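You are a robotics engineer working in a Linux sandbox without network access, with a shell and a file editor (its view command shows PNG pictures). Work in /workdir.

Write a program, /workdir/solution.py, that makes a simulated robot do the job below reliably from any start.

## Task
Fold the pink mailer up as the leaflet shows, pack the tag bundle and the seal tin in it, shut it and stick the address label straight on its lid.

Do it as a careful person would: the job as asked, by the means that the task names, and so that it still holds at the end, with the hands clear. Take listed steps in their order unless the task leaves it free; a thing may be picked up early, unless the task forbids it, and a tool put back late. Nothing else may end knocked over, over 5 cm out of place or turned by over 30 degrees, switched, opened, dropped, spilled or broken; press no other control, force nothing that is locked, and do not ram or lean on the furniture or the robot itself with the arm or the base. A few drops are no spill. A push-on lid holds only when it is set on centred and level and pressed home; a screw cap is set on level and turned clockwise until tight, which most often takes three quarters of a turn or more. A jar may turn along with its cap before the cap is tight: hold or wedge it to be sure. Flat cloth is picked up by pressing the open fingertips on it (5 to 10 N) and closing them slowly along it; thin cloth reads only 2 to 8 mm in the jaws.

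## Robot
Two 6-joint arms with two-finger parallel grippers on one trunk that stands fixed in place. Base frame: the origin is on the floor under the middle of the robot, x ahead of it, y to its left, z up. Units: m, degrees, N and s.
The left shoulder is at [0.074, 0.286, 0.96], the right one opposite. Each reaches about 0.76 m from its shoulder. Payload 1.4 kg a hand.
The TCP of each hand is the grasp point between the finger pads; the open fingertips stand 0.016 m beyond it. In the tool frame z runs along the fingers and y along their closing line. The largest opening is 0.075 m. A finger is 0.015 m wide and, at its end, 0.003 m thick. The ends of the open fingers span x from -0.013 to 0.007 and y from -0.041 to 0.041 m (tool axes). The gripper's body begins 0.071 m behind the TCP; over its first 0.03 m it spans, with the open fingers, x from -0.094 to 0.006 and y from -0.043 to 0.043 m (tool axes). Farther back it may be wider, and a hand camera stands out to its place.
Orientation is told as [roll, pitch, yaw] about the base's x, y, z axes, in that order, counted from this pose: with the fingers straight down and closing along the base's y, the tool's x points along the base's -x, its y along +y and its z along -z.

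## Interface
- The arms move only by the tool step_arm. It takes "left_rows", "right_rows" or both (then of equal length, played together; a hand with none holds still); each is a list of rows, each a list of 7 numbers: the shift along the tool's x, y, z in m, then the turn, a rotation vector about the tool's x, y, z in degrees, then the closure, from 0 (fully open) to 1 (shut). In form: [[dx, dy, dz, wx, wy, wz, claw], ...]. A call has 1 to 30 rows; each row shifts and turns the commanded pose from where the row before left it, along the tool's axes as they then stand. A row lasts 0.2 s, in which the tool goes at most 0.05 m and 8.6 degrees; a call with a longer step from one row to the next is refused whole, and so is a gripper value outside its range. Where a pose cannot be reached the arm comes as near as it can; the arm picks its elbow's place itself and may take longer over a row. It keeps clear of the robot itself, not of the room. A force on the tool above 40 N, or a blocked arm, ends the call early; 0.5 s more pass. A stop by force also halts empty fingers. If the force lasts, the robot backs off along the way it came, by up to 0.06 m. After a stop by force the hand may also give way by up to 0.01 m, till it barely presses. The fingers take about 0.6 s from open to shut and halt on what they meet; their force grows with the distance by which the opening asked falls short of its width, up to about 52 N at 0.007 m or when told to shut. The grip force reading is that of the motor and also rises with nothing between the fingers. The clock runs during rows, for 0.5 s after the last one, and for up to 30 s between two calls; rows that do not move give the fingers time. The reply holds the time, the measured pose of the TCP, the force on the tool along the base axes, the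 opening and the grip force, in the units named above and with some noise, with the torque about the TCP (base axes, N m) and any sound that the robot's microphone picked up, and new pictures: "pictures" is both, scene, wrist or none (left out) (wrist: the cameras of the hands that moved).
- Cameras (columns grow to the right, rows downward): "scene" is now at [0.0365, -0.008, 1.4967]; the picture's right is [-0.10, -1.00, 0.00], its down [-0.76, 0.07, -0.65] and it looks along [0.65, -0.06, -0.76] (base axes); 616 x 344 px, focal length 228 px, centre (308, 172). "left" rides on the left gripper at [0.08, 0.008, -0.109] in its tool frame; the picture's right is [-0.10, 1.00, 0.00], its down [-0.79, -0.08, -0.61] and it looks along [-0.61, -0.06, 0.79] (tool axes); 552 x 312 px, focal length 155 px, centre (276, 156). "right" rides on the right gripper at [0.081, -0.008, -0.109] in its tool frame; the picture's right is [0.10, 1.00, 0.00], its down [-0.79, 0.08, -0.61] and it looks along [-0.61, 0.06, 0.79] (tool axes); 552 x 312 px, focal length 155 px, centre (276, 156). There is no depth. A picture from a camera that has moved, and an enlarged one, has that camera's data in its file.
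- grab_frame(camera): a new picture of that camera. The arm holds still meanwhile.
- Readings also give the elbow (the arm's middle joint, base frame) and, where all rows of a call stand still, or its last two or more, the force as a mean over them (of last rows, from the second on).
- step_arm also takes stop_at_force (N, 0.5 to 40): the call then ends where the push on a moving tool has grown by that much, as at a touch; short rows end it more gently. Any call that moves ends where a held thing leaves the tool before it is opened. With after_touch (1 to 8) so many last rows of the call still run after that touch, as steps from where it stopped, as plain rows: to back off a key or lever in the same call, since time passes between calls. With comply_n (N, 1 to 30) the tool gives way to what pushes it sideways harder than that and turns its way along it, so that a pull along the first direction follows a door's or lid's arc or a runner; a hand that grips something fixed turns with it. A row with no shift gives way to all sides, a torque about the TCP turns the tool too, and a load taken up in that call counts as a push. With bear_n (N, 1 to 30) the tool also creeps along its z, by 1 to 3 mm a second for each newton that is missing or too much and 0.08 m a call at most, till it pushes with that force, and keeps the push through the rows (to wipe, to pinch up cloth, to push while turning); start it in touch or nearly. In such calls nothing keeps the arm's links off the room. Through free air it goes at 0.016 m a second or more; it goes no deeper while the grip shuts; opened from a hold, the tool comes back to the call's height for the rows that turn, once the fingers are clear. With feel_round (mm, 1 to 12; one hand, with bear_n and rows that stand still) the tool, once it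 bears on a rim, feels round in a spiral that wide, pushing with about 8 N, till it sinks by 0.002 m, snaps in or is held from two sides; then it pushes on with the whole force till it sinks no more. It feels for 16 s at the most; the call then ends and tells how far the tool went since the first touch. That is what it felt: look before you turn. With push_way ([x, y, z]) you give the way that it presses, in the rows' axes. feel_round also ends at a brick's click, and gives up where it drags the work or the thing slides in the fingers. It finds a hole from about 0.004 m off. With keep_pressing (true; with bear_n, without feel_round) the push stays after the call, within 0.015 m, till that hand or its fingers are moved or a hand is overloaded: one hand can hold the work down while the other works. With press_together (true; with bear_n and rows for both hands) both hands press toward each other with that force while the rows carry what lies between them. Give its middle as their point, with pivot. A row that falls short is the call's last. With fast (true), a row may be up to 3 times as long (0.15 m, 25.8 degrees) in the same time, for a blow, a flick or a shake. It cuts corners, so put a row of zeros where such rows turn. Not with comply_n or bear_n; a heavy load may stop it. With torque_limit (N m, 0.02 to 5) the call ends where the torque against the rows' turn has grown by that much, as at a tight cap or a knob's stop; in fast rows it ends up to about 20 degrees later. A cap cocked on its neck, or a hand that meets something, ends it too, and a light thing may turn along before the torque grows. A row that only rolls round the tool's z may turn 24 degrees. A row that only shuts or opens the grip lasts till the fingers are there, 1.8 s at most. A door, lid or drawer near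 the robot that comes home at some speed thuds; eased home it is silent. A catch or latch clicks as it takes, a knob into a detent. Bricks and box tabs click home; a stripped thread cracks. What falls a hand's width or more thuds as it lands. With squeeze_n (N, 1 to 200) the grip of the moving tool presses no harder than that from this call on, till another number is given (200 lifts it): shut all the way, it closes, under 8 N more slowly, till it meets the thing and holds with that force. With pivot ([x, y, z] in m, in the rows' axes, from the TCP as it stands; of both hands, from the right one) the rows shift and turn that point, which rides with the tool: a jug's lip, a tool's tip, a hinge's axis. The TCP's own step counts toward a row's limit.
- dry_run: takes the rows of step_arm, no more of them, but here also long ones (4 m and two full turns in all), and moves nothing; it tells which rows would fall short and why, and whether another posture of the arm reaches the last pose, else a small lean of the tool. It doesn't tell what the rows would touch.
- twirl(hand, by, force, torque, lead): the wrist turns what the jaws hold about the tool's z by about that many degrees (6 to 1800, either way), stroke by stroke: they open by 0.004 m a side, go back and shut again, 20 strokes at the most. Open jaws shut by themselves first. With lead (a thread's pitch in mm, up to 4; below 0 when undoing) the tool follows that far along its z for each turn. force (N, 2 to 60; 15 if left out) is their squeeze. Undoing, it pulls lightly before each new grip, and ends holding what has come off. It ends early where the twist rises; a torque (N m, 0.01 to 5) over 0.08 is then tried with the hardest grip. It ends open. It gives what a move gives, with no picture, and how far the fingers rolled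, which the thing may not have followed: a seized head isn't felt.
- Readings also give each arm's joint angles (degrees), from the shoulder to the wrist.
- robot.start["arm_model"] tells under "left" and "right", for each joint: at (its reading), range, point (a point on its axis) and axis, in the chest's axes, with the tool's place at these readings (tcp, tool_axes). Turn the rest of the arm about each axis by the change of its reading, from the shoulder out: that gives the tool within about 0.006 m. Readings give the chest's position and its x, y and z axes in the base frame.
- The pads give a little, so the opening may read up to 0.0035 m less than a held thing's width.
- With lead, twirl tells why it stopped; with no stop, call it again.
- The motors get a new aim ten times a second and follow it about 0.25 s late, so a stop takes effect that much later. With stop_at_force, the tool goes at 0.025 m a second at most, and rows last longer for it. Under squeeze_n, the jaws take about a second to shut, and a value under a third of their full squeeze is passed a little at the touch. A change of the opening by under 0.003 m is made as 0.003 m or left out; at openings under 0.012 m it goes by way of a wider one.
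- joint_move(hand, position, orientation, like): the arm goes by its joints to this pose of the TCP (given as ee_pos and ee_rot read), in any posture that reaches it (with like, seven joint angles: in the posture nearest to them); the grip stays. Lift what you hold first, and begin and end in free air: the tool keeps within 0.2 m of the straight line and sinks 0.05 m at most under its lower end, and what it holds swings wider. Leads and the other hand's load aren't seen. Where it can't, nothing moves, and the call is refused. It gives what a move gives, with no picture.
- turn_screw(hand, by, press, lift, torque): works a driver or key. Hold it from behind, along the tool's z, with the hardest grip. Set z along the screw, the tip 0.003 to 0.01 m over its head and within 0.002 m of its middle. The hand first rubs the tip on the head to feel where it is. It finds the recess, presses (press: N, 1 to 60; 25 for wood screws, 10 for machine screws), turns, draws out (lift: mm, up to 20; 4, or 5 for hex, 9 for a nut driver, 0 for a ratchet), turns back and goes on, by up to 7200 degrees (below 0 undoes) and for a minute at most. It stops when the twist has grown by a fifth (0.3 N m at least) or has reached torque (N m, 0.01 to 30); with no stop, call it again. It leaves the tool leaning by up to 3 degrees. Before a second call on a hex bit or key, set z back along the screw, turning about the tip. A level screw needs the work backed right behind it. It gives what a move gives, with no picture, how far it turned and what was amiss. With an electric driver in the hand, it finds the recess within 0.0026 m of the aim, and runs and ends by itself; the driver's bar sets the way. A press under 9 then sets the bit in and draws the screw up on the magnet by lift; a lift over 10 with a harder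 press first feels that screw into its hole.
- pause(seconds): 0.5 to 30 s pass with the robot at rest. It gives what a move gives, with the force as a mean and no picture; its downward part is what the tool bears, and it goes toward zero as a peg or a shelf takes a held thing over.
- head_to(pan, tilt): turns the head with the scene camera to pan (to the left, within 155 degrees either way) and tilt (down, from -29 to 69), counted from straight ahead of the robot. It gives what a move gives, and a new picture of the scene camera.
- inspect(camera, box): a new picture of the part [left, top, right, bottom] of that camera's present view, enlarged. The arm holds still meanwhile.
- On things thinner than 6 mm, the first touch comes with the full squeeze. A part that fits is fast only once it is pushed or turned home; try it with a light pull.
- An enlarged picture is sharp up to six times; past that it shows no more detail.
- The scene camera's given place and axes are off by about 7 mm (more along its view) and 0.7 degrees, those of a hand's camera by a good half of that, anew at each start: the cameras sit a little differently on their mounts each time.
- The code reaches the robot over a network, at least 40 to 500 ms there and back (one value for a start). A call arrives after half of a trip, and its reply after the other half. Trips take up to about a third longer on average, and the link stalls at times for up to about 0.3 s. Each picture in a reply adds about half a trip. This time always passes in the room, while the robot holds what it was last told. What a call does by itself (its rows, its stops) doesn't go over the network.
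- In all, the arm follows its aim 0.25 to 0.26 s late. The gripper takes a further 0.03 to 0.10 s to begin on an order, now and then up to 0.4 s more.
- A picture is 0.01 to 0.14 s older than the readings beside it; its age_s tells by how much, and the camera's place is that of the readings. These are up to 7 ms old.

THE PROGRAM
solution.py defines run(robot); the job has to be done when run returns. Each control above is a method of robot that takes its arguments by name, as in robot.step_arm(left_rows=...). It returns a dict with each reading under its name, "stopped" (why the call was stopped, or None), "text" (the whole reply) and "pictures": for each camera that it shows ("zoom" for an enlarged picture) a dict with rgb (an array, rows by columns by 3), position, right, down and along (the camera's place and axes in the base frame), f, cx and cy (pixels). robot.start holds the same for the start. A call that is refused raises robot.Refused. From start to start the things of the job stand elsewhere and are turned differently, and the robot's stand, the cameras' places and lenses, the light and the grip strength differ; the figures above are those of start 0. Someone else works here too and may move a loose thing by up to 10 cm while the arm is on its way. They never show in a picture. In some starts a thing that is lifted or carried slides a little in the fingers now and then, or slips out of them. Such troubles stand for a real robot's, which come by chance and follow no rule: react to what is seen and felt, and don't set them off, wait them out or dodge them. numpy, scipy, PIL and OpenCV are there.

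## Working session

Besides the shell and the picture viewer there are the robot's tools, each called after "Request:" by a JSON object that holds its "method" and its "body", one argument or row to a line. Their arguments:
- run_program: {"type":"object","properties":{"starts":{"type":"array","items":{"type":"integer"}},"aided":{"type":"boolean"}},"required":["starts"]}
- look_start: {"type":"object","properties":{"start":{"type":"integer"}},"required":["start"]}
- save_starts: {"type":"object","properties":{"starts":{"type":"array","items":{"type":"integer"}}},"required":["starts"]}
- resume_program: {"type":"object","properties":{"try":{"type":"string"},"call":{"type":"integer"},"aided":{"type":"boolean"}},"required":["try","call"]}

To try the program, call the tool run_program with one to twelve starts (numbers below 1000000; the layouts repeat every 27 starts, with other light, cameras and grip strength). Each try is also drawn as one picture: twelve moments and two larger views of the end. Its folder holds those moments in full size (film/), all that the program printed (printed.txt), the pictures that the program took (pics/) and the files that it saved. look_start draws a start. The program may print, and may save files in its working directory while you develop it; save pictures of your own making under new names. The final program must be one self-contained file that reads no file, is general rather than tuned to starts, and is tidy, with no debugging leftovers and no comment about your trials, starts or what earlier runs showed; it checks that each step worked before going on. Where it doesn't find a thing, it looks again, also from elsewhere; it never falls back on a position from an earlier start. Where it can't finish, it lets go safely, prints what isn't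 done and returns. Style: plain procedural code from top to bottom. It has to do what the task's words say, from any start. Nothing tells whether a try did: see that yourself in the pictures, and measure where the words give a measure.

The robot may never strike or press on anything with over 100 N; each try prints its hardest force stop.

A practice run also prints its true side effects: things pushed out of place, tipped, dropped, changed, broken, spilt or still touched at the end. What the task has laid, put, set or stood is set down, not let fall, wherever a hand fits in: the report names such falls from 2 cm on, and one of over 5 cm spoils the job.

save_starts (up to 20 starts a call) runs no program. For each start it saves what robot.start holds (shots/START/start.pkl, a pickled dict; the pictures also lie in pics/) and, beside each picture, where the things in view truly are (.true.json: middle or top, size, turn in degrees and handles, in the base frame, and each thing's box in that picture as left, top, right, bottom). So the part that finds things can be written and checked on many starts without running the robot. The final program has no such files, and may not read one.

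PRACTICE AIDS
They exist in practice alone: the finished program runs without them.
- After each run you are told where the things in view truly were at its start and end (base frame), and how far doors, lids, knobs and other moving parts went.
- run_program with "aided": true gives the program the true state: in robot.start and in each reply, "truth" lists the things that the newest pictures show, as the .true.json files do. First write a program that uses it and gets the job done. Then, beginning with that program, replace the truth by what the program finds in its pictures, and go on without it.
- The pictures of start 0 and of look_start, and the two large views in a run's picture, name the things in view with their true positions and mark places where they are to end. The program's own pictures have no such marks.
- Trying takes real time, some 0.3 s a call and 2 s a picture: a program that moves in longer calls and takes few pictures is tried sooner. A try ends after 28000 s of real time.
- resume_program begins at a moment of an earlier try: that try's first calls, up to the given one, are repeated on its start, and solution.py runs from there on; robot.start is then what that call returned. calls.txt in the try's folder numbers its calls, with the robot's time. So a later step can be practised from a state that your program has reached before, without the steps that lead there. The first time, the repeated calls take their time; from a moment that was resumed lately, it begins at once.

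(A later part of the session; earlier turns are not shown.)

Request:
{"method": "run_program", "body": {
  "starts": [132,139,134,158,135,136,137,138,140,142,143,144],
  "aided": true
}}

```text
start 132: the program ran to its end; ended at 1523 s after 663 calls; force stops 0; side effects: none; picture: runs/106_start132/film.png
truly, at the start (base frame, m): pink mailer middle [0.443, 0.227, 0.751], turned -105.0 degrees; tag bundle middle [0.67, -0.143, 0.768], turned 163.0 degrees; pink mailer inside top [0.447, 0.226, 0.752], turned -105.0 degrees; seal tin middle [0.693, -0.069, 0.767], turned 163.0 degrees; address label middle [0.644, -0.229, 0.834], turned 163.0 degrees; pink mailer right front ear middle [0.336, 0.143, 0.751], turned to -0.0 degrees (shut 90.0, open 0.0); pink mailer front wall middle [0.362, 0.248, 0.751], turned to -0.0 degrees (shut 90.0, open 0.0); pink mailer right outer wall middle [0.415, 0.115, 0.751], turned to -0.0 degrees (shut 90.0, open 0.0); pink mailer right wall top middle [0.407, 0.085, 0.751], turned to 0.0 degrees (shut 90.0, open 0.0); pink mailer right inner wall middle [0.399, 0.055, 0.751], turned to 0.0 degrees (shut 90.0, open 0.0); pink mailer right back ear middle [0.497, 0.101, 0.751], turned to 0.0 degrees (shut 90.0, open 0.0); pink mailer left front ear middle [0.39, 0.352, 0.751], turned to -0.0 degrees (shut 90.0, open 0.0); pink mailer back wall middle [0.526, 0.205, 0.751], turned to -0.0 degrees (shut 90.0, open 0.0); pink mailer left outer wall middle [0.472, 0.338, 0.751], turned to -0.0 degrees (shut 90.0, open 0.0); pink mailer left wall top middle [0.48, 0.368, 0.751], turned to 0.0 degrees (shut 90.0, open 0.0); pink mailer right lid wing middle [0.584, 0.088, 0.751], turned to 0.0 degrees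 (shut 90.0, open 0.0)
truly, at the end (base frame, m): pink mailer middle [0.406, 0.139, 0.751], turned 180.0 degrees; tag bundle middle [0.438, 0.128, 0.761], turned 98.0 degrees; pink mailer inside top [0.406, 0.135, 0.752], turned 180.0 degrees; seal tin middle [0.373, 0.142, 0.76], turned 146.0 degrees; address label middle [0.387, 0.138, 0.808], turned 179.0 degrees; pink mailer right front ear middle [0.322, 0.17, 0.779], turned to 89.5 degrees (shut 90.0, open 0.0); pink mailer front wall middle [0.406, 0.195, 0.78], turned to 89.8 degrees (shut 90.0, open 0.0); pink mailer tuck flap middle [0.406, 0.193, 0.779], turned to 88.1 degrees (shut 90.0, open 0.0); pink mailer right wall top middle [0.322, 0.139, 0.809], turned to 89.5 degrees (shut 90.0, open 0.0); pink mailer right lid wing middle [0.329, 0.139, 0.785], turned to 91.2 degrees (shut 90.0, open 0.0); pink mailer right outer wall middle [0.32, 0.139, 0.78], turned to 89.6 degrees (shut 90.0, open 0.0); pink mailer right inner wall middle [0.325, 0.139, 0.781], turned to 90.2 degrees (shut 90.0, open 0.0); pink mailer lid middle [0.406, 0.138, 0.807], turned to 91.5 degrees (shut 90.0, open 0.0)
truly, parts that move: pink mailer right front ear turns from 90 (shut) to 0 (open) degrees: -0 at the start, -0 to 144.2 on the way, 89.5 at the end; pink mailer front wall turns from 90 (shut) to 0 (open) degrees: -0 at the start, -5 to 91.8 on the way, 89.8 at the end; pink mailer right outer wall turns from 90 (shut) to 0 (open) degrees: -0 at the start, -0.1 to 90.5 on the way, 89.6 at the end; pink mailer right wall top turns from 90 (shut) to 0 (open) degrees: 0 at the start, -0.2 to 102.1 on the way, 89.5 at the end; pink mailer right inner wall turns from 90 (shut) to 0 (open) degrees: 0 at the start,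 0 to 95.9 on the way, 90.2 at the end; pink mailer right back ear turns from 90 (shut) to 0 (open) degrees: 0 at the start, -25.6 to 149.8 on the way, 89.5 at the end; pink mailer left front ear turns from 90 (shut) to 0 (open) degrees: -0 at the start, -0 to 152.7 on the way, 89.5 at the end; pink mailer back wall turns from 90 (shut) to 0 (open) degrees: -0 at the start, -0.9 to 151.2 on the way, 90.7 at the end
While trying to stick the label on: the arms were stopped: stopped in row 2 (left hand): the arm was blocked (hand on something outside); the commanded pose is now the measured one.
The mailer is folded, packed, shut and labelled.

start 139: the program ran to its end; ended at 2114 s after 866 calls; force stops 0; side effects: none; picture: runs/106_start139/film.png
truly, at the start (base frame, m): pink mailer middle [0.462, 0.206, 0.751], turned -123.0 degrees; tag bundle middle [0.635, -0.149, 0.768], turned 81.0 degrees; pink mailer inside top [0.465, 0.203, 0.752], turned -123.0 degrees; seal tin middle [0.712, -0.161, 0.767], turned 81.0 degrees; address label middle [0.546, -0.135, 0.834], turned 81.0 degrees; pink mailer right front ear middle [0.333, 0.16, 0.751], turned to -0.0 degrees (shut 90.0, open 0.0); pink mailer right wall top middle [0.382, 0.083, 0.751], turned to -0.0 degrees (shut 90.0, open 0.0); pink mailer right outer wall middle [0.399, 0.109, 0.751], turned to -0.0 degrees (shut 90.0, open 0.0); pink mailer right inner wall middle [0.365, 0.057, 0.751], turned to -0.0 degrees (shut 90.0, open 0.0); pink mailer front wall middle [0.391, 0.252, 0.751], turned to 0.0 degrees (shut 90.0, open 0.0); pink mailer right back ear middle [0.473, 0.07, 0.751], turned to 0.0 degrees (shut 90.0, open 0.0); pink mailer back wall middle [0.533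, 0.159, 0.751], turned to -0.0 degrees (shut 90.0, open 0.0); pink mailer left front ear middle [0.451, 0.342, 0.751], turned to -0.0 degrees (shut 90.0, open 0.0); pink mailer left outer wall middle [0.524, 0.302, 0.751], turned to -0.0 degrees (shut 90.0, open 0.0); pink mailer right lid wing middle [0.551, 0.03, 0.751], turned to 0.0 degrees (shut 90.0, open 0.0); pink mailer lid middle [0.603, 0.114, 0.751], turned to 0.0 degrees (shut 90.0, open 0.0)
truly, at the end (base frame, m): pink mailer middle [0.442, 0.045, 0.751], turned -157.0 degrees; address label middle [0.428, 0.026, 0.809], turned 24.0 degrees
truly, parts that move: pink mailer right front ear turns from 90 (shut) to 0 (open) degrees: -0 at the start, -0 to 162.9 on the way, 89.5 at the end; pink mailer right wall top turns from 90 (shut) to 0 (open) degrees: -0 at the start, -0.2 to 104.1 on the way, 89.9 at the end; pink mailer right outer wall turns from 90 (shut) to 0 (open) degrees: -0 at the start, -0.1 to 90.6 on the way, 89.5 at the end; pink mailer right inner wall turns from 90 (shut) to 0 (open) degrees: -0 at the start, -0 to 94.8 on the way, 89.4 at the end; pink mailer front wall turns from 90 (shut) to 0 (open) degrees: 0 at the start, -8.6 to 91.8 on the way, 89.6 at the end; pink mailer right back ear turns from 90 (shut) to 0 (open) degrees: 0 at the start, -14 to 145.9 on the way, 89.5 at the end; pink mailer back wall turns from 90 (shut) to 0 (open) degrees: -0 at the start, -1.2 to 147.3 on the way, 90.9 at the end; pink mailer left front ear turns from 90 (shut) to 0 (open) degrees: -0 at the start, -0 to 160.9 on the way, 89.5 at the end
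While trying to pack the tag bundle: the tag bundle could not be lined up.
The mailer is folded, packed, shut and labelled.

start 134: the program ran to its end; ended at 1819 s after 790 calls; force stops 0; side effects: none; picture: runs/106_start134/film.png
truly, at the start (base frame, m): pink mailer middle [0.504, 0.099, 0.751], turned 4.0 degrees; tag bundle middle [0.648, -0.276, 0.768], turned 87.0 degrees; pink mailer inside top [0.504, 0.103, 0.752], turned 4.0 degrees; seal tin middle [0.725, -0.28, 0.767], turned 87.0 degrees; address label middle [0.558, -0.27, 0.834], turned 87.0 degrees; pink mailer left inner wall middle [0.327, 0.087, 0.751], turned to -0.0 degrees (shut 90.0, open 0.0); pink mailer left wall top middle [0.358, 0.089, 0.751], turned to -0.0 degrees (shut 90.0, open 0.0); pink mailer left outer wall middle [0.389, 0.091, 0.751], turned to -0.0 degrees (shut 90.0, open 0.0); pink mailer left back ear middle [0.39, 0.175, 0.751], turned to 0.0 degrees (shut 90.0, open 0.0); pink mailer left front ear middle [0.402, 0.008, 0.751], turned to -0.0 degrees (shut 90.0, open 0.0); pink mailer left lid wing middle [0.393, 0.262, 0.751], turned to 0.0 degrees (shut 90.0, open 0.0); pink mailer back wall middle [0.498, 0.184, 0.751], turned to -0.0 degrees (shut 90.0, open 0.0); pink mailer front wall middle [0.51, 0.015, 0.751], turned to 0.0 degrees (shut 90.0, open 0.0); pink mailer lid middle [0.492, 0.268, 0.751], turned to 0.0 degrees (shut 90.0, open 0.0); pink mailer tuck flap middle [0.486, 0.348, 0.751], turned to -0.0 degrees (shut 90.0, open 0.0); pink mailer right back ear middle [0.606, 0.19, 0.751], turned to 0.0 degrees (shut 90.0, open 0.0)
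truly, at the end (base frame, m): pink mailer middle [0.423, 0.102, 0.751], turned 120.0 degrees; tag bundle middle [0.432, 0.065, 0.761], turned -147.0 degrees; pink mailer inside top [0.419, 0.1, 0.752], turned 120.0 degrees; seal tin middle [0.408, 0.121, 0.76], turned 14.0 degrees; address label middle [0.413, 0.121, 0.808], turned 119.0 degrees; pink mailer right wall top middle [0.381, 0.175, 0.809], turned to 89.0 degrees (shut 90.0, open 0.0); label feeder middle [0.518, -0.268, 0.796], turned 87.0 degrees; pink mailer right front ear middle [0.409, 0.191, 0.779], turned to 89.5 degrees (shut 90.0, open 0.0); pink mailer right outer wall middle [0.38, 0.177, 0.78], turned to 89.6 degrees (shut 90.0, open 0.0); pink mailer right lid wing middle [0.385, 0.169, 0.785], turned to 91.4 degrees (shut 90.0, open 0.0); pink mailer right back ear middle [0.355, 0.16, 0.778], turned to 89.5 degrees (shut 90.0, open 0.0)
truly, parts that move: pink mailer left inner wall turns from 90 (shut) to 0 (open) degrees: -0 at the start, -0 to 104.8 on the way, 89.7 at the end; pink mailer left wall top turns from 90 (shut) to 0 (open) degrees: -0 at the start, -0 to 101.9 on the way, 90 at the end; pink mailer left outer wall turns from 90 (shut) to 0 (open) degrees: -0 at the start, -0 to 90.5 on the way, 89.6 at the end; pink mailer left back ear turns from 90 (shut) to 0 (open) degrees: 0 at the start, -15.6 to 153.8 on the way, 89.5 at the end; pink mailer left front ear turns from 90 (shut) to 0 (open) degrees: -0 at the start, -0 to 150 on the way, 89.5 at the end; pink mailer left lid wing turns from 90 (shut) to 0 (open) degrees: 0 at the start, 0 to 163.8 on the way, 96 at the end; pink mailer back wall turns from 90 (shut) to 0 (open) degrees: -0 at the start, -1.6 to 147.9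 on the way, 90.7 at the end; pink mailer front wall turns from 90 (shut) to 0 (open) degrees: 0 at the start, -5.7 to 91.5 on the way, 89.6 at the end
The mailer is folded, packed, shut and labelled.

start 158: the program ran to its end; ended at 1459 s after 649 calls; force stops 0; side effects: none; picture: runs/106_start158/film.png
truly, at the start (base frame, m): pink mailer middle [0.474, 0.174, 0.751], turned -103.0 degrees; tag bundle middle [0.588, -0.21, 0.768], turned 122.0 degrees; pink mailer inside top [0.478, 0.173, 0.752], turned -103.0 degrees; seal tin middle [0.653, -0.169, 0.767], turned 122.0 degrees; address label middle [0.511, -0.257, 0.834], turned 122.0 degrees; pink mailer right front ear middle [0.368, 0.088, 0.751], turned to -0.0 degrees (shut 90.0, open 0.0); pink mailer front wall middle [0.391, 0.193, 0.751], turned to 0.0 degrees (shut 90.0, open 0.0); label feeder middle [0.476, -0.278, 0.796], turned 122.0 degrees; pink mailer right outer wall middle [0.448, 0.062, 0.751], turned to -0.0 degrees (shut 90.0, open 0.0); pink mailer right wall top middle [0.441, 0.031, 0.751], turned to 0.0 degrees (shut 90.0, open 0.0); pink mailer right inner wall middle [0.434, 0.001, 0.751], turned to 0.0 degrees (shut 90.0, open 0.0); pink mailer left front ear middle [0.417, 0.298, 0.751], turned to -0.0 degrees (shut 90.0, open 0.0); pink mailer right back ear middle [0.53, 0.05, 0.751], turned to 0.0 degrees (shut 90.0, open 0.0); pink mailer left outer wall middle [0.5, 0.286, 0.751], turned to -0.0 degrees (shut 90.0, open 0.0); pink mailer back wall middle [0.557, 0.154, 0.751], turned to -0.0 degrees (shut 90.0, open 0.0); swap goods board middle [0.549, -0.233, 0.754], turned 122.0 degrees
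truly, at the end (base frame, m): tag bundle middle [0.415, 0.128, 0.761], turned 103.0 degrees; seal tin middle [0.347, 0.13, 0.76], turned 141.0 degrees; address label middle [0.357, 0.122, 0.808], turned -176.0 degrees; label feeder middle [0.476, -0.278, 0.796], turned 122.0 degrees; pink mailer front wall middle [0.374, 0.181, 0.78], turned to 89.7 degrees (shut 90.0, open 0.0); pink mailer tuck flap middle [0.374, 0.179, 0.779], turned to 88.2 degrees (shut 90.0, open 0.0); pink mailer right wall top middle [0.295, 0.118, 0.809], turned to 87.9 degrees (shut 90.0, open 0.0); swap goods board middle [0.55, -0.233, 0.754], turned 122.0 degrees; pink mailer right lid wing middle [0.302, 0.119, 0.785], turned to 91.0 degrees (shut 90.0, open 0.0); pink mailer lid middle [0.379, 0.125, 0.807], turned to 91.4 degrees (shut 90.0, open 0.0); pink mailer right outer wall middle [0.293, 0.117, 0.78], turned to 89.6 degrees (shut 90.0, open 0.0)
truly, parts that move: pink mailer right front ear turns from 90 (shut) to 0 (open) degrees: -0 at the start, -0 to 152.2 on the way, 89.5 at the end; pink mailer front wall turns from 90 (shut) to 0 (open) degrees: 0 at the start, -6.5 to 91.5 on the way, 89.7 at the end; pink mailer right outer wall turns from 90 (shut) to 0 (open) degrees: -0 at the start, -0.1 to 90.5 on the way, 89.6 at the end; pink mailer right wall top turns from 90 (shut) to 0 (open) degrees: 0 at the start, -0.2 to 102 on the way, 87.9 at the end; pink mailer right inner wall turns from 90 (shut) to 0 (open) degrees: 0 at the start, 0 to 108.1 on the way, 92 at the end; pink mailer left front ear turns from 90 (shut) to 0 (open) degrees: -0 at the start, -0 to 159.2 on the way, 89.5 at the end; pink mailer right back ear turns from 90 (shut) to 0 (open) degrees: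 0 at the start, -20.5 to 150.3 on the way, 89.5 at the end; pink mailer left outer wall turns from 90 (shut) to 0 (open) degrees: -0 at the start, -0 to 90.5 on the way, 89.6 at the end
While trying to stick the label on: the arms were stopped: stopped in row 2 (left hand): the arm was blocked (hand on something outside); the commanded pose is now the measured one.
The mailer is folded, packed, shut and labelled.

start 135: the program ran to its end; ended at 1461 s after 618 calls; force stops 0; side effects: none; picture: runs/106_start135/film.png
truly, at the start (base frame, m): pink mailer middle [0.428, 0.124, 0.751], turned -103.0 degrees; tag bundle middle [0.436, -0.348, 0.768], turned -18.0 degrees; pink mailer inside top [0.432, 0.123, 0.752], turned -103.0 degrees; seal tin middle [0.412, -0.421, 0.767], turned -18.0 degrees; address label middle [0.464, -0.262, 0.834], turned -18.0 degrees; pink mailer right front ear middle [0.322, 0.038, 0.751], turned to -0.0 degrees (shut 90.0, open 0.0); pink mailer front wall middle [0.345, 0.143, 0.751], turned to 0.0 degrees (shut 90.0, open 0.0); pink mailer right outer wall middle [0.401, 0.012, 0.751], turned to -0.0 degrees (shut 90.0, open 0.0); pink mailer right wall top middle [0.394, -0.019, 0.751], turned to 0.0 degrees (shut 90.0, open 0.0); pink mailer right inner wall middle [0.387, -0.049, 0.751], turned to 0.0 degrees (shut 90.0, open 0.0); pink mailer right back ear middle [0.484, -0.001, 0.751], turned to 0.0 degrees (shut 90.0, open 0.0); pink mailer left front ear middle [0.371, 0.248, 0.751], turned to -0.0 degrees (shut 90.0, open 0.0); pink mailer back wall middle [0.511, 0.104, 0.751], turned to -0.0 degrees (shut 90.0, open 0.0); pink mailer left outer wall middle [0.454, 0.236, 0.751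], turned to -0.0 degrees (shut 90.0, open 0.0); pink mailer left wall top middle [0.461, 0.266, 0.751], turned to 0.0 degrees (shut 90.0, open 0.0); label feeder middle [0.476, -0.223, 0.796], turned -18.0 degrees
truly, at the end (base frame, m): pink mailer middle [0.386, 0.119, 0.751], turned 178.0 degrees; pink mailer inside top [0.386, 0.115, 0.752], turned 178.0 degrees; address label middle [0.37, 0.119, 0.808], turned -3.0 degrees; swap goods board middle [0.45, -0.305, 0.754], turned -18.0 degrees; pink mailer front wall middle [0.388, 0.175, 0.78], turned to 89.5 degrees (shut 90.0, open 0.0); pink mailer tuck flap middle [0.388, 0.173, 0.779], turned to 88.3 degrees (shut 90.0, open 0.0); pink mailer right front ear middle [0.304, 0.153, 0.779], turned to 89.5 degrees (shut 90.0, open 0.0); pink mailer right wall top middle [0.303, 0.122, 0.809], turned to 89.1 degrees (shut 90.0, open 0.0); label feeder middle [0.476, -0.223, 0.796], turned -18.0 degrees; pink mailer right lid wing middle [0.31, 0.122, 0.785], turned to 93.3 degrees (shut 90.0, open 0.0); pink mailer right outer wall middle [0.3, 0.122, 0.78], turned to 89.5 degrees (shut 90.0, open 0.0); pink mailer right inner wall middle [0.306, 0.122, 0.781], turned to 90.3 degrees (shut 90.0, open 0.0); pink mailer lid middle [0.386, 0.118, 0.807], turned to 91.3 degrees (shut 90.0, open 0.0); pink mailer left front ear middle [0.471, 0.147, 0.779], turned to 89.5 degrees (shut 90.0, open 0.0); pink mailer right back ear middle [0.302, 0.091, 0.778], turned to 89.5 degrees (shut 90.0, open 0.0)
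truly, parts that move: pink mailer right front ear turns from 90 (shut) to 0 (open) degrees: -0 at the start, -0 to 153.2 on the way, 89.5 at the end; pink mailer front wall turns from 90 (shut) to 0 (open) degrees: 0 at the start, -4.4 to 91.5 on the way, 89.5 at the end; pink mailer right outer wall turns from 90 (shut) to 0 (open) degrees: -0 at the start, -0.1 to 90.5 on the way, 89.5 at the end; pink mailer right wall top turns from 90 (shut) to 0 (open) degrees: 0 at the start, -0.2 to 102.1 on the way, 89.1 at the end; pink mailer right inner wall turns from 90 (shut) to 0 (open) degrees: 0 at the start, 0 to 102.5 on the way, 90.3 at the end; pink mailer right back ear turns from 90 (shut) to 0 (open) degrees: 0 at the start, -17.5 to 146.3 on the way, 89.5 at the end; pink mailer left front ear turns from 90 (shut) to 0 (open) degrees: -0 at the start, -0 to 151.2 on the way, 89.5 at the end; pink mailer back wall turns from 90 (shut) to 0 (open) degrees: -0 at the start, -1.4 to 148.4 on the way, 90.9 at the end
The mailer is folded, packed, shut and labelled.

start 136: the program ran to its end; ended at 2100 s after 876 calls; force stops 0; side effects: none; picture: runs/106_start136/film.png
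truly, at the start (base frame, m): pink mailer middle [0.473, 0.279, 0.751], turned -24.0 degrees; tag bundle middle [0.532, -0.26, 0.768], turned 33.0 degrees; pink mailer inside top [0.475, 0.283, 0.752], turned -24.0 degrees; seal tin middle [0.574, -0.325, 0.767], turned 33.0 degrees; address label middle [0.483, -0.184, 0.834], turned 33.0 degrees; pink mailer left front ear middle [0.341, 0.246, 0.751], turned to -0.0 degrees (shut 90.0, open 0.0); pink mailer front wall middle [0.439, 0.202, 0.751], turned to 0.0 degrees (shut 90.0, open 0.0); pink mailer left outer wall middle [0.368, 0.326, 0.751], turned to -0.0 degrees (shut 90.0, open 0.0); pink mailer left wall top middle [0.34, 0.338, 0.751], turned to -0.0 degrees (shut 90.0, open 0.0); pink mailer left inner wall middle [0.311, 0.351, 0.751], turned to -0.0 degrees (shut 90.0, open 0.0); pink mailer right front ear middle [0.539, 0.159, 0.751], turned to -0.0 degrees (shut 90.0, open 0.0); pink mailer left back ear middle [0.408, 0.399, 0.751], turned to 0.0 degrees (shut 90.0, open 0.0); label feeder middle [0.461, -0.15, 0.796], turned 33.0 degrees; pink mailer right outer wall middle [0.579, 0.233, 0.751], turned to -0.0 degrees (shut 90.0, open 0.0); pink mailer back wall middle [0.508, 0.357, 0.751], turned to -0.0 degrees (shut 90.0, open 0.0); pink mailer right inner wall middle [0.636, 0.208, 0.751], turned to 0.0 degrees (shut 90.0, open 0.0)
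truly, at the end (base frame, m): pink mailer middle [0.394, 0.103, 0.751], turned -179.0 degrees; pink mailer inside top [0.394, 0.099, 0.752], turned -179.0 degrees; address label middle [0.374, 0.098, 0.808], turned 3.0 degrees; pink mailer front wall middle [0.393, 0.159, 0.78], turned to 89.7 degrees (shut 90.0, open 0.0); pink mailer tuck flap middle [0.393, 0.157, 0.779], turned to 88.1 degrees (shut 90.0, open 0.0); pink mailer right front ear middle [0.31, 0.134, 0.779], turned to 89.5 degrees (shut 90.0, open 0.0); pink mailer right wall top middle [0.31, 0.102, 0.809], turned to 88.4 degrees (shut 90.0, open 0.0); swap goods board middle [0.508, -0.222, 0.754], turned 33.0 degrees; label feeder middle [0.461, -0.15, 0.796], turned 33.0 degrees
truly, parts that move: pink mailer left front ear turns from 90 (shut) to 0 (open) degrees: -0 at the start, -0 to 147.5 on the way, 89.5 at the end; pink mailer front wall turns from 90 (shut) to 0 (open) degrees: 0 at the start, -8.8 to 91.6 on the way, 89.7 at the end; pink mailer left outer wall turns from 90 (shut) to 0 (open) degrees: -0 at the start, -0.3 to 90.5 on the way, 89.5 at the end; pink mailer left wall top turns from 90 (shut) to 0 (open) degrees: -0 at the start, -0 to 102.3 on the way, 89.1 at the end; pink mailer left inner wall turns from 90 (shut) to 0 (open) degrees: -0 at the start, -0 to 92.8 on the way, 90.3 at the end; pink mailer right front ear turns from 90 (shut) to 0 (open) degrees: -0 at the start, -0 to 152 on the way, 89.5 at the end; pink mailer left back ear turns from 90 (shut) to 0 (open) degrees: 0 at the start, -27.6 to 153.9 on the way, 89.5 at the end; pink mailer right outer wall turns from 90 (shut) to 0 (open) degrees: -0 at the start, -0.1 to 90.5 on the way, 89.5 at the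 end
While trying to stick the label on: could not turn the lid toward the label.
The mailer is folded, packed, shut and labelled.

start 137: the program ran to its end; ended at 1707 s after 683 calls; force stops 0; side effects: none; picture: runs/106_start137/film.png
truly, at the start (base frame, m): pink mailer middle [0.4, 0.095, 0.751], turned -115.0 degrees; tag bundle middle [0.546, -0.283, 0.768], turned 75.0 degrees; pink mailer inside top [0.404, 0.093, 0.752], turned -115.0 degrees; seal tin middle [0.621, -0.303, 0.767], turned 75.0 degrees; address label middle [0.459, -0.259, 0.834], turned 75.0 degrees; pink mailer right front ear middle [0.279, 0.033, 0.751], turned to -0.0 degrees (shut 90.0, open 0.0); pink mailer right outer wall middle [0.351, -0.009, 0.751], turned to -0.0 degrees (shut 90.0, open 0.0); pink mailer front wall middle [0.324, 0.131, 0.751], turned to 0.0 degrees (shut 90.0, open 0.0); pink mailer right wall top middle [0.337, -0.037, 0.751], turned to -0.0 degrees (shut 90.0, open 0.0); label feeder middle [0.42, -0.248, 0.796], turned 75.0 degrees; pink mailer right inner wall middle [0.324, -0.065, 0.751], turned to 0.0 degrees (shut 90.0, open 0.0); pink mailer right back ear middle [0.429, -0.038, 0.751], turned to 0.0 degrees (shut 90.0, open 0.0); pink mailer back wall middle [0.477, 0.058, 0.751], turned to -0.0 degrees (shut 90.0, open 0.0); pink mailer left front ear middle [0.372, 0.228, 0.751], turned to -0.0 degrees (shut 90.0, open 0.0); pink mailer left outer wall middle [0.45, 0.199, 0.751], turned to -0.0 degrees (shut 90.0, open 0.0); swap goods board middle [0.503, -0.271, 0.754], turned 75.0 degrees
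truly, at the end (base frame, m): pink mailer middle [0.423, 0.051, 0.751], turned -150.0 degrees; tag bundle middle [0.456, 0.057, 0.761], turned -47.0 degrees; pink mailer inside top [0.425, 0.047, 0.752], turned -150.0 degrees; seal tin middle [0.387, 0.026, 0.76], turned 76.0 degrees; address label middle [0.41, 0.037, 0.808], turned 31.0 degrees; label feeder middle [0.42, -0.248, 0.796], turned 75.0 degrees; swap goods board middle [0.503, -0.271, 0.754], turned 75.0 degrees
truly, parts that move: pink mailer right front ear turns from 90 (shut) to 0 (open) degrees: -0 at the start, -0 to 153.5 on the way, 89.5 at the end; pink mailer right outer wall turns from 90 (shut) to 0 (open) degrees: -0 at the start, -0 to 90.5 on the way, 89.6 at the end; pink mailer front wall turns from 90 (shut) to 0 (open) degrees: 0 at the start, -7.9 to 91.5 on the way, 89.2 at the end; pink mailer right wall top turns from 90 (shut) to 0 (open) degrees: -0 at the start, -0.2 to 102.6 on the way, 93.9 at the end; pink mailer right inner wall turns from 90 (shut) to 0 (open) degrees: 0 at the start, 0 to 106.4 on the way, 85.7 at the end; pink mailer right back ear turns from 90 (shut) to 0 (open) degrees: 0 at the start, -22.7 to 147.5 on the way, 89.5 at the end; pink mailer back wall turns from 90 (shut) to 0 (open) degrees: -0 at the start, -0.9 to 150.2 on the way, 91.2 at the end; pink mailer left front ear turns from 90 (shut) to 0 (open) degrees: -0 at the start, -0 to 145.2 on the way, 89.5 at the end
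The mailer is folded, packed, shut and labelled.

start 138: the program ran to its end; ended at 1372 s after 597 calls; force stops 0; side effects: none; picture: runs/106_start138/film.png
truly, at the start (base frame, m): pink mailer middle [0.44, 0.185, 0.751], turned -89.0 degrees; tag bundle middle [0.405, -0.216, 0.768], turned -165.0 degrees; pink mailer inside top [0.444, 0.185, 0.752], turned -89.0 degrees; seal tin middle [0.386, -0.141, 0.767], turned -165.0 degrees; address label middle [0.428, -0.303, 0.834], turned -165.0 degrees; pink mailer front wall middle [0.356, 0.184, 0.751], turned to 0.0 degrees (shut 90.0, open 0.0); pink mailer right front ear middle [0.359, 0.076, 0.751], turned to -0.0 degrees (shut 90.0, open 0.0); pink mailer left front ear middle [0.355, 0.292, 0.751], turned to -0.0 degrees (shut 90.0, open 0.0); pink mailer right outer wall middle [0.442, 0.07, 0.751], turned to -0.0 degrees (shut 90.0, open 0.0); swap goods board middle [0.417, -0.259, 0.754], turned -165.0 degrees; pink mailer right wall top middle [0.443, 0.039, 0.751], turned to 0.0 degrees (shut 90.0, open 0.0); pink mailer right inner wall middle [0.443, 0.008, 0.751], turned to 0.0 degrees (shut 90.0, open 0.0); pink mailer left outer wall middle [0.438, 0.3, 0.751], turned to -0.0 degrees (shut 90.0, open 0.0); label feeder middle [0.439, -0.342, 0.796], turned -165.0 degrees; pink mailer back wall middle [0.525, 0.187, 0.751], turned to -0.0 degrees (shut 90.0, open 0.0); pink mailer left wall top middle [0.438, 0.331, 0.751], turned to 0.0 degrees (shut 90.0, open 0.0)
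truly, at the end (base frame, m): address label middle [0.359, 0.134, 0.808], turned 178.0 degrees; label feeder middle [0.439, -0.342, 0.796], turned -165.0 degrees; swap goods board middle [0.417, -0.259, 0.754], turned -165.0 degrees; pink mailer front wall middle [0.379, 0.19, 0.78], turned to 89.7 degrees (shut 90.0, open 0.0); pink mailer tuck flap middle [0.379, 0.188, 0.779], turned to 88.1 degrees (shut 90.0, open 0.0); pink mailer right wall top middle [0.294, 0.136, 0.809], turned to 88.5 degrees (shut 90.0, open 0.0); pink mailer right lid wing middle [0.301, 0.136, 0.785], turned to 93.2 degrees (shut 90.0, open 0.0); pink mailer right outer wall middle [0.292, 0.136, 0.78], turned to 89.5 degrees (shut 90.0, open 0.0); pink mailer lid middle [0.378, 0.133, 0.807], turned to 91.4 degrees (shut 90.0, open 0.0); desk top right drawer middle [0.512, -0.462, 0.636], slid to 0.0 (shut 0.0, open 0.33)
truly, parts that move: pink mailer front wall turns from 90 (shut) to 0 (open) degrees: 0 at the start, -6.7 to 91.5 on the way, 89.7 at the end; pink mailer right front ear turns from 90 (shut) to 0 (open) degrees: -0 at the start, -0 to 154.7 on the way, 89.5 at the end; pink mailer left front ear turns from 90 (shut) to 0 (open) degrees: -0 at the start, -0 to 153.1 on the way, 89.5 at the end; pink mailer right outer wall turns from 90 (shut) to 0 (open) degrees: -0 at the start, -0 to 90.5 on the way, 89.5 at the end; pink mailer right wall top turns from 90 (shut) to 0 (open) degrees: 0 at the start, -0.3 to 103.8 on the way, 88.5 at the end; pink mailer right inner wall turns from 90 (shut) to 0 (open) degrees: 0 at the start, 0 to 94.3 on the way, 90.8 at the end; pink mailer left outer wall turns from 90 (shut) to 0 (open) degrees: -0 at the start, -0 to 90.5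 on the way, 89.5 at the end; pink mailer back wall turns from 90 (shut) to 0 (open) degrees: -0 at the start, -1.1 to 149.5 on the way, 90.7 at the end
The mailer is folded, packed, shut and labelled.

start 140: the program ran to its end; ended at 2110 s after 895 calls; force stops 0; side effects: none; picture: runs/106_start140/film.png
truly, at the start (base frame, m): pink mailer middle [0.468, 0.205, 0.751], turned -88.0 degrees; tag bundle middle [0.563, -0.299, 0.768], turned 19.0 degrees; pink mailer inside top [0.472, 0.206, 0.752], turned -88.0 degrees; seal tin middle [0.589, -0.372, 0.767], turned 19.0 degrees; address label middle [0.533, -0.214, 0.834], turned 19.0 degrees; pink mailer right front ear middle [0.389, 0.094, 0.751], turned to -0.0 degrees (shut 90.0, open 0.0); pink mailer front wall middle [0.383, 0.202, 0.751], turned to -0.0 degrees (shut 90.0, open 0.0); pink mailer right outer wall middle [0.473, 0.091, 0.751], turned to -0.0 degrees (shut 90.0, open 0.0); pink mailer right wall top middle [0.474, 0.059, 0.751], turned to 0.0 degrees (shut 90.0, open 0.0); pink mailer right inner wall middle [0.475, 0.028, 0.751], turned to 0.0 degrees (shut 90.0, open 0.0); pink mailer left front ear middle [0.38, 0.31, 0.751], turned to -0.0 degrees (shut 90.0, open 0.0); pink mailer right back ear middle [0.556, 0.101, 0.751], turned to 0.0 degrees (shut 90.0, open 0.0); pink mailer left outer wall middle [0.463, 0.32, 0.751], turned to -0.0 degrees (shut 90.0, open 0.0); pink mailer back wall middle [0.553, 0.209, 0.751], turned to -0.0 degrees (shut 90.0, open 0.0); label feeder middle [0.52, -0.176, 0.796], turned 19.0 degrees; pink mailer left wall top middle [0.462, 0.352, 0.751], turned to 0.0 degrees (shut 90.0, open 0.0)
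truly, at the end (base frame, m): pink mailer middle [0.422, 0.111, 0.751], turned -179.0 degrees; pink mailer inside top [0.422, 0.107, 0.752], turned -179.0 degrees; address label middle [0.408, 0.112, 0.808], turned 3.0 degrees; pink mailer right front ear middle [0.338, 0.14, 0.779], turned to 89.5 degrees (shut 90.0, open 0.0); pink mailer front wall middle [0.421, 0.167, 0.78], turned to 89.7 degrees (shut 90.0, open 0.0); pink mailer tuck flap middle [0.421, 0.165, 0.779], turned to 88.1 degrees (shut 90.0, open 0.0); swap goods board middle [0.548, -0.257, 0.754], turned 19.0 degrees; pink mailer right wall top middle [0.338, 0.109, 0.809], turned to 91.2 degrees (shut 90.0, open 0.0); label feeder middle [0.52, -0.176, 0.796], turned 19.0 degrees; pink mailer right lid wing middle [0.344, 0.109, 0.785], turned to 88.4 degrees (shut 90.0, open 0.0); pink mailer right outer wall middle [0.336, 0.109, 0.78], turned to 89.6 degrees (shut 90.0, open 0.0); pink mailer right inner wall middle [0.341, 0.109, 0.78], turned to 88.6 degrees (shut 90.0, open 0.0)
truly, parts that move: pink mailer right front ear turns from 90 (shut) to 0 (open) degrees: -0 at the start, -0 to 151.2 on the way, 89.5 at the end; pink mailer front wall turns from 90 (shut) to 0 (open) degrees: -0 at the start, -6.7 to 91.8 on the way, 89.7 at the end; pink mailer right outer wall turns from 90 (shut) to 0 (open) degrees: -0 at the start, -0.1 to 90.5 on the way, 89.6 at the end; pink mailer right wall top turns from 90 (shut) to 0 (open) degrees: 0 at the start, -0.2 to 103.2 on the way, 91.2 at the end; pink mailer right inner wall turns from 90 (shut) to 0 (open) degrees: 0 at the start, 0 to 97 on the way, 88.6 at the end; pink mailer left front ear turns from 90 (shut) to 0 (open) degrees: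 -0 at the start, -0 to 152.9 on the way, 89.5 at the end; pink mailer right back ear turns from 90 (shut) to 0 (open) degrees: 0 at the start, -21.5 to 148.3 on the way, 89.5 at the end; pink mailer left outer wall turns from 90 (shut) to 0 (open) degrees: -0 at the start, -0.1 to 90.5 on the way, 89.5 at the end
While trying to shut it: could not fold the left wing.
The mailer is folded, packed, shut and labelled.

start 142: the program ran to its end; ended at 1458 s after 609 calls; force stops 1, the hardest at 44 N; side effects: none; picture: runs/106_start142/film.png
truly, at the start (base frame, m): pink mailer middle [0.415, 0.256, 0.751], turned -106.0 degrees; tag bundle middle [0.506, -0.145, 0.768], turned -171.0 degrees; pink mailer inside top [0.419, 0.255, 0.752], turned -106.0 degrees; seal tin middle [0.495, -0.069, 0.767], turned -171.0 degrees; address label middle [0.52, -0.235, 0.834], turned -171.0 degrees; pink mailer front wall middle [0.334, 0.28, 0.751], turned to -0.0 degrees (shut 90.0, open 0.0); pink mailer right front ear middle [0.305, 0.176, 0.751], turned to -0.0 degrees (shut 90.0, open 0.0); pink mailer right outer wall middle [0.383, 0.145, 0.751], turned to -0.0 degrees (shut 90.0, open 0.0); pink mailer right wall top middle [0.374, 0.115, 0.751], turned to 0.0 degrees (shut 90.0, open 0.0); pink mailer right inner wall middle [0.365, 0.086, 0.751], turned to 0.0 degrees (shut 90.0, open 0.0); pink mailer left front ear middle [0.366, 0.383, 0.751], turned to -0.0 degrees (shut 90.0, open 0.0); pink mailer back wall middle [0.497, 0.232, 0.751], turned to -0.0 degrees (shut 90.0, open 0.0); pink mailer right back ear middle [0.465, 0.129, 0.751], turned to 0.0 degrees (shut 90.0, open 0.0); pink mailer left outer wall middle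 [0.448, 0.366, 0.751], turned to -0.0 degrees (shut 90.0, open 0.0); pink mailer left wall top middle [0.457, 0.396, 0.751], turned to 0.0 degrees (shut 90.0, open 0.0); pink mailer left back ear middle [0.526, 0.336, 0.751], turned to 0.0 degrees (shut 90.0, open 0.0)
truly, at the end (base frame, m): pink mailer middle [0.417, 0.136, 0.751], turned -89.0 degrees; tag bundle middle [0.411, 0.181, 0.761], turned -160.0 degrees; pink mailer inside top [0.421, 0.136, 0.752], turned -89.0 degrees; seal tin middle [0.408, 0.119, 0.76], turned -76.0 degrees; address label middle [0.52, -0.235, 0.834], turned -171.0 degrees; pink mailer left lid wing middle [0.458, 0.214, 0.868], turned to 92.2 degrees (shut 90.0, open 0.0); pink mailer left wall top middle [0.415, 0.22, 0.809], turned to 90.1 degrees (shut 90.0, open 0.0); pink mailer left front ear middle [0.384, 0.219, 0.778], turned to 89.5 degrees (shut 90.0, open 0.0); pink mailer left outer wall middle [0.415, 0.222, 0.78], turned to 89.6 degrees (shut 90.0, open 0.0); pink mailer left inner wall middle [0.415, 0.218, 0.78], turned to 90.1 degrees (shut 90.0, open 0.0); pink mailer left back ear middle [0.447, 0.221, 0.779], turned to 89.5 degrees (shut 90.0, open 0.0); label feeder middle [0.526, -0.275, 0.796], turned -171.0 degrees; pink mailer tuck flap middle [0.492, 0.138, 0.943], turned to 0.3 degrees (shut 90.0, open 0.0); pink mailer lid middle [0.481, 0.138, 0.863], turned to -7.5 degrees (shut 90.0, open 0.0); pink mailer front wall middle [0.362, 0.135, 0.78], turned to 91.3 degrees (shut 90.0, open 0.0)
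truly, parts that move: pink mailer front wall turns from 90 (shut) to 0 (open) degrees: -0 at the start, -8.4 to 91.3 on the way, 91.3 at the end; pink mailer right front ear turns from 90 (shut) to 0 (open) degrees: -0 at the start, -0 to 149.6 on the way, 89.5 at the end; pink mailer right outer wall turns from 90 (shut) to 0 (open) degrees: -0 at the start, -0.1 to 90.5 on the way, 89.5 at the end; pink mailer right wall top turns from 90 (shut) to 0 (open) degrees: 0 at the start, -0.1 to 100.8 on the way, 89.8 at the end; pink mailer right inner wall turns from 90 (shut) to 0 (open) degrees: 0 at the start, 0 to 95.1 on the way, 89.5 at the end; pink mailer left front ear turns from 90 (shut) to 0 (open) degrees: -0 at the start, -0 to 158 on the way, 89.5 at the end; pink mailer back wall turns from 90 (shut) to 0 (open) degrees: -0 at the start, -1.4 to 147.3 on the way, 89.7 at the end; pink mailer right back ear turns from 90 (shut) to 0 (open) degrees: 0 at the start, -14 to 148 on the way, 89.5 at the end
While trying to fold the right wing: the arms were stopped: stopped in row 2 (left hand): the force on the tool passed its limit at 44 N (the readings are from after the stop); the commanded pose is now the measured one.
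While trying to fold the right wing: the left jaws are empty.
While trying to fold the right wing: the left jaws are empty.
While trying to shut it: could not fold the right wing.
While trying to fold the left wing: the right jaws are empty.
While trying to fold the left wing: the right jaws are empty.
While trying to fold the left wing: the right jaws are empty.
While trying to fold the left wing: the right jaws are empty.
While trying to shut it: could not fold the left wing.
Not done: shut it, stick the label on.

start 143: the program ran to its end; ended at 1633 s after 631 calls; force stops 0; side effects: none; picture: runs/106_start143/film.png
truly, at the start (base frame, m): pink mailer middle [0.343, 0.175, 0.751], turned -96.0 degrees; tag bundle middle [0.485, -0.161, 0.768], turned -178.0 degrees; pink mailer inside top [0.347, 0.175, 0.752], turned -96.0 degrees; seal tin middle [0.483, -0.084, 0.767], turned -178.0 degrees; address label middle [0.488, -0.251, 0.834], turned -178.0 degrees; pink mailer front wall middle [0.259, 0.184, 0.751], turned to -0.0 degrees (shut 90.0, open 0.0); pink mailer right front ear middle [0.249, 0.076, 0.751], turned to -0.0 degrees (shut 90.0, open 0.0); pink mailer right outer wall middle [0.331, 0.061, 0.751], turned to 0.0 degrees (shut 90.0, open 0.0); pink mailer right wall top middle [0.328, 0.03, 0.751], turned to 0.0 degrees (shut 90.0, open 0.0); pink mailer back wall middle [0.427, 0.167, 0.751], turned to -0.0 degrees (shut 90.0, open 0.0); pink mailer left front ear middle [0.271, 0.291, 0.751], turned to -0.0 degrees (shut 90.0, open 0.0); pink mailer left outer wall middle [0.355, 0.29, 0.751], turned to -0.0 degrees (shut 90.0, open 0.0); pink mailer right back ear middle [0.415, 0.059, 0.751], turned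 to 0.0 degrees (shut 90.0, open 0.0); pink mailer right inner wall middle [0.325, -0.001, 0.751], turned to 0.0 degrees (shut 90.0, open 0.0); pink mailer left wall top middle [0.358, 0.321, 0.751], turned to 0.0 degrees (shut 90.0, open 0.0); pink mailer left back ear middle [0.437, 0.274, 0.751], turned to 0.0 degrees (shut 90.0, open 0.0)
truly, at the end (base frame, m): address label middle [0.364, 0.111, 0.808], turned 174.0 degrees; label feeder middle [0.489, -0.292, 0.796], turned -178.0 degrees; pink mailer front wall middle [0.389, 0.162, 0.78], turned to 89.7 degrees (shut 90.0, open 0.0); pink mailer tuck flap middle [0.389, 0.16, 0.779], turned to 88.2 degrees (shut 90.0, open 0.0); pink mailer right wall top middle [0.3, 0.115, 0.809], turned to 88.3 degrees (shut 90.0, open 0.0); pink mailer right lid wing middle [0.307, 0.114, 0.785], turned to 92.6 degrees (shut 90.0, open 0.0); pink mailer right outer wall middle [0.298, 0.115, 0.78], turned to 89.5 degrees (shut 90.0, open 0.0); pink mailer lid middle [0.383, 0.106, 0.807], turned to 91.4 degrees (shut 90.0, open 0.0); swap goods board middle [0.486, -0.206, 0.754], turned -178.0 degrees
truly, parts that move: pink mailer front wall turns from 90 (shut) to 0 (open) degrees: -0 at the start, -6.5 to 91.5 on the way, 89.7 at the end; pink mailer right front ear turns from 90 (shut) to 0 (open) degrees: -0 at the start, -0 to 140 on the way, 89.5 at the end; pink mailer right outer wall turns from 90 (shut) to 0 (open) degrees: 0 at the start, -0.1 to 90.5 on the way, 89.5 at the end; pink mailer right wall top turns from 90 (shut) to 0 (open) degrees: 0 at the start, -0.2 to 102 on the way, 88.3 at the end; pink mailer back wall turns from 90 (shut) to 0 (open) degrees: -0 at the start, -0.8 to 147.8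 on the way, 90.8 at the end; pink mailer left front ear turns from 90 (shut) to 0 (open) degrees: -0 at the start, -0 to 151.4 on the way, 89.5 at the end; pink mailer left outer wall turns from 90 (shut) to 0 (open) degrees: -0 at the start, -0.1 to 90.5 on the way, 89.5 at the end; pink mailer right back ear turns from 90 (shut) to 0 (open) degrees: 0 at the start, -15.2 to 152.9 on the way, 89.5 at the end
The mailer is folded, packed, shut and labelled.

start 144: the program ran to its end; ended at 1064 s after 422 calls; force stops 0; side effects: none; picture: runs/106_start144/film.png
truly, at the start (base frame, m): pink mailer middle [0.466, 0.095, 0.751], turned -59.0 degrees; tag bundle middle [0.529, -0.296, 0.768], turned 29.0 degrees; pink mailer inside top [0.469, 0.097, 0.752], turned -59.0 degrees; seal tin middle [0.567, -0.363, 0.767], turned 29.0 degrees; address label middle [0.485, -0.217, 0.834], turned 29.0 degrees; pink mailer front wall middle [0.393, 0.052, 0.751], turned to 0.0 degrees (shut 90.0, open 0.0); pink mailer left front ear middle [0.339, 0.146, 0.751], turned to -0.0 degrees (shut 90.0, open 0.0); pink mailer right front ear middle [0.449, -0.04, 0.751], turned to -0.0 degrees (shut 90.0, open 0.0); pink mailer left outer wall middle [0.407, 0.194, 0.751], turned to -0.0 degrees (shut 90.0, open 0.0); pink mailer left wall top middle [0.391, 0.221, 0.751], turned to 0.0 degrees (shut 90.0, open 0.0); pink mailer left inner wall middle [0.376, 0.248, 0.751], turned to 0.0 degrees (shut 90.0, open 0.0); pink mailer right outer wall middle [0.524, -0.004, 0.751], turned to -0.0 degrees (shut 90.0, open 0.0); label feeder middle [0.465, -0.181, 0.796], turned 29.0 degrees; pink mailer right wall top middle [0.54, -0.031, 0.751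], turned to 0.0 degrees (shut 90.0, open 0.0); pink mailer left back ear middle [0.483, 0.23, 0.751], turned to 0.0 degrees (shut 90.0, open 0.0); pink mailer back wall middle [0.539, 0.138, 0.751], turned to -0.0 degrees (shut 90.0, open 0.0)
truly, at the end (base frame, m): pink mailer middle [0.378, 0.161, 0.751], turned -86.0 degrees; tag bundle middle [0.529, -0.296, 0.768], turned 29.0 degrees; pink mailer inside top [0.382, 0.162, 0.752], turned -86.0 degrees; seal tin middle [0.567, -0.363, 0.767], turned 29.0 degrees; address label middle [0.485, -0.217, 0.834], turned 29.0 degrees; pink mailer left inner wall middle [0.365, 0.338, 0.751], turned to -0.0 degrees (shut 90.0, open 0.0); pink mailer left front ear middle [0.293, 0.264, 0.768], turned to -0.0 degrees (shut 90.0, open 0.0); pink mailer left wall top middle [0.367, 0.307, 0.751], turned to 0.1 degrees (shut 90.0, open 0.0); pink mailer left lid wing middle [0.483, 0.268, 0.851], turned to 12.4 degrees (shut 90.0, open 0.0); pink mailer left outer wall middle [0.37, 0.276, 0.751], turned to 0.0 degrees (shut 90.0, open 0.0); pink mailer left back ear middle [0.419, 0.243, 0.786], turned to 101.8 degrees (shut 90.0, open 0.0); pink mailer front wall middle [0.299, 0.156, 0.768], turned to 37.5 degrees (shut 90.0, open 0.0); swap goods board middle [0.507, -0.257, 0.754], turned 29.0 degrees; label feeder middle [0.465, -0.181, 0.796], turned 29.0 degrees; pink mailer lid middle [0.493, 0.17, 0.847], turned to -9.0 degrees (shut 90.0, open 0.0); pink mailer tuck flap middle [0.541, 0.173, 0.911], turned to 0.0 degrees (shut 90.0, open 0.0)
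truly, parts that move: pink mailer front wall turns from 90 (shut) to 0 (open) degrees: 0 at the start, -8 to 87.6 on the way, 37.5 at the end; pink mailer left front ear turns from 90 (shut) to 0 (open) degrees: -0 at the start, -0 to -0 on the way, -0 at the end; pink mailer right front ear turns from 90 (shut) to 0 (open) degrees: -0 at the start, -0.2 to 1.4 on the way, 1.2 at the end; pink mailer left outer wall turns from 90 (shut) to 0 (open) degrees: -0 at the start, -0.2 to 0.6 on the way, 0 at the end; pink mailer left wall top turns from 90 (shut) to 0 (open) degrees: 0 at the start, -1.7 to 0.1 on the way, 0.1 at the end; pink mailer left inner wall turns from 90 (shut) to 0 (open) degrees: 0 at the start, -2 to 0 on the way, -0 at the end; pink mailer right outer wall turns from 90 (shut) to 0 (open) degrees: -0 at the start, -0.9 to 2.3 on the way, 0.3 at the end; pink mailer right wall top turns from 90 (shut) to 0 (open) degrees: 0 at the start, -0.3 to 1.3 on the way, -0.1 at the end
While trying to slide the blank to the desk's edge: the arms were stopped: stopped in row 2 (left hand): the arm was blocked (hand on something outside); the commanded pose is now the measured one.
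While trying to fold the right front ear: the left jaws are empty.
While trying to fold the right front ear: the left jaws are empty.
While trying to fold the right front ear: the left jaws are empty.
While trying to fold the right front ear: the left jaws are empty.
While trying to fold the ears in: could not fold the right front ear.
While trying to fold the right front ear: the left jaws are empty.
While trying to fold the right front ear: the left jaws are empty.
While trying to fold the right front ear: the left jaws are empty.
While trying to fold the right front ear: the left jaws are empty.
While trying to fold the ears in: could not fold the right front ear.
Not done: fold the ears in, close the sides, pack the mailer, shut it, stick the label on.
```

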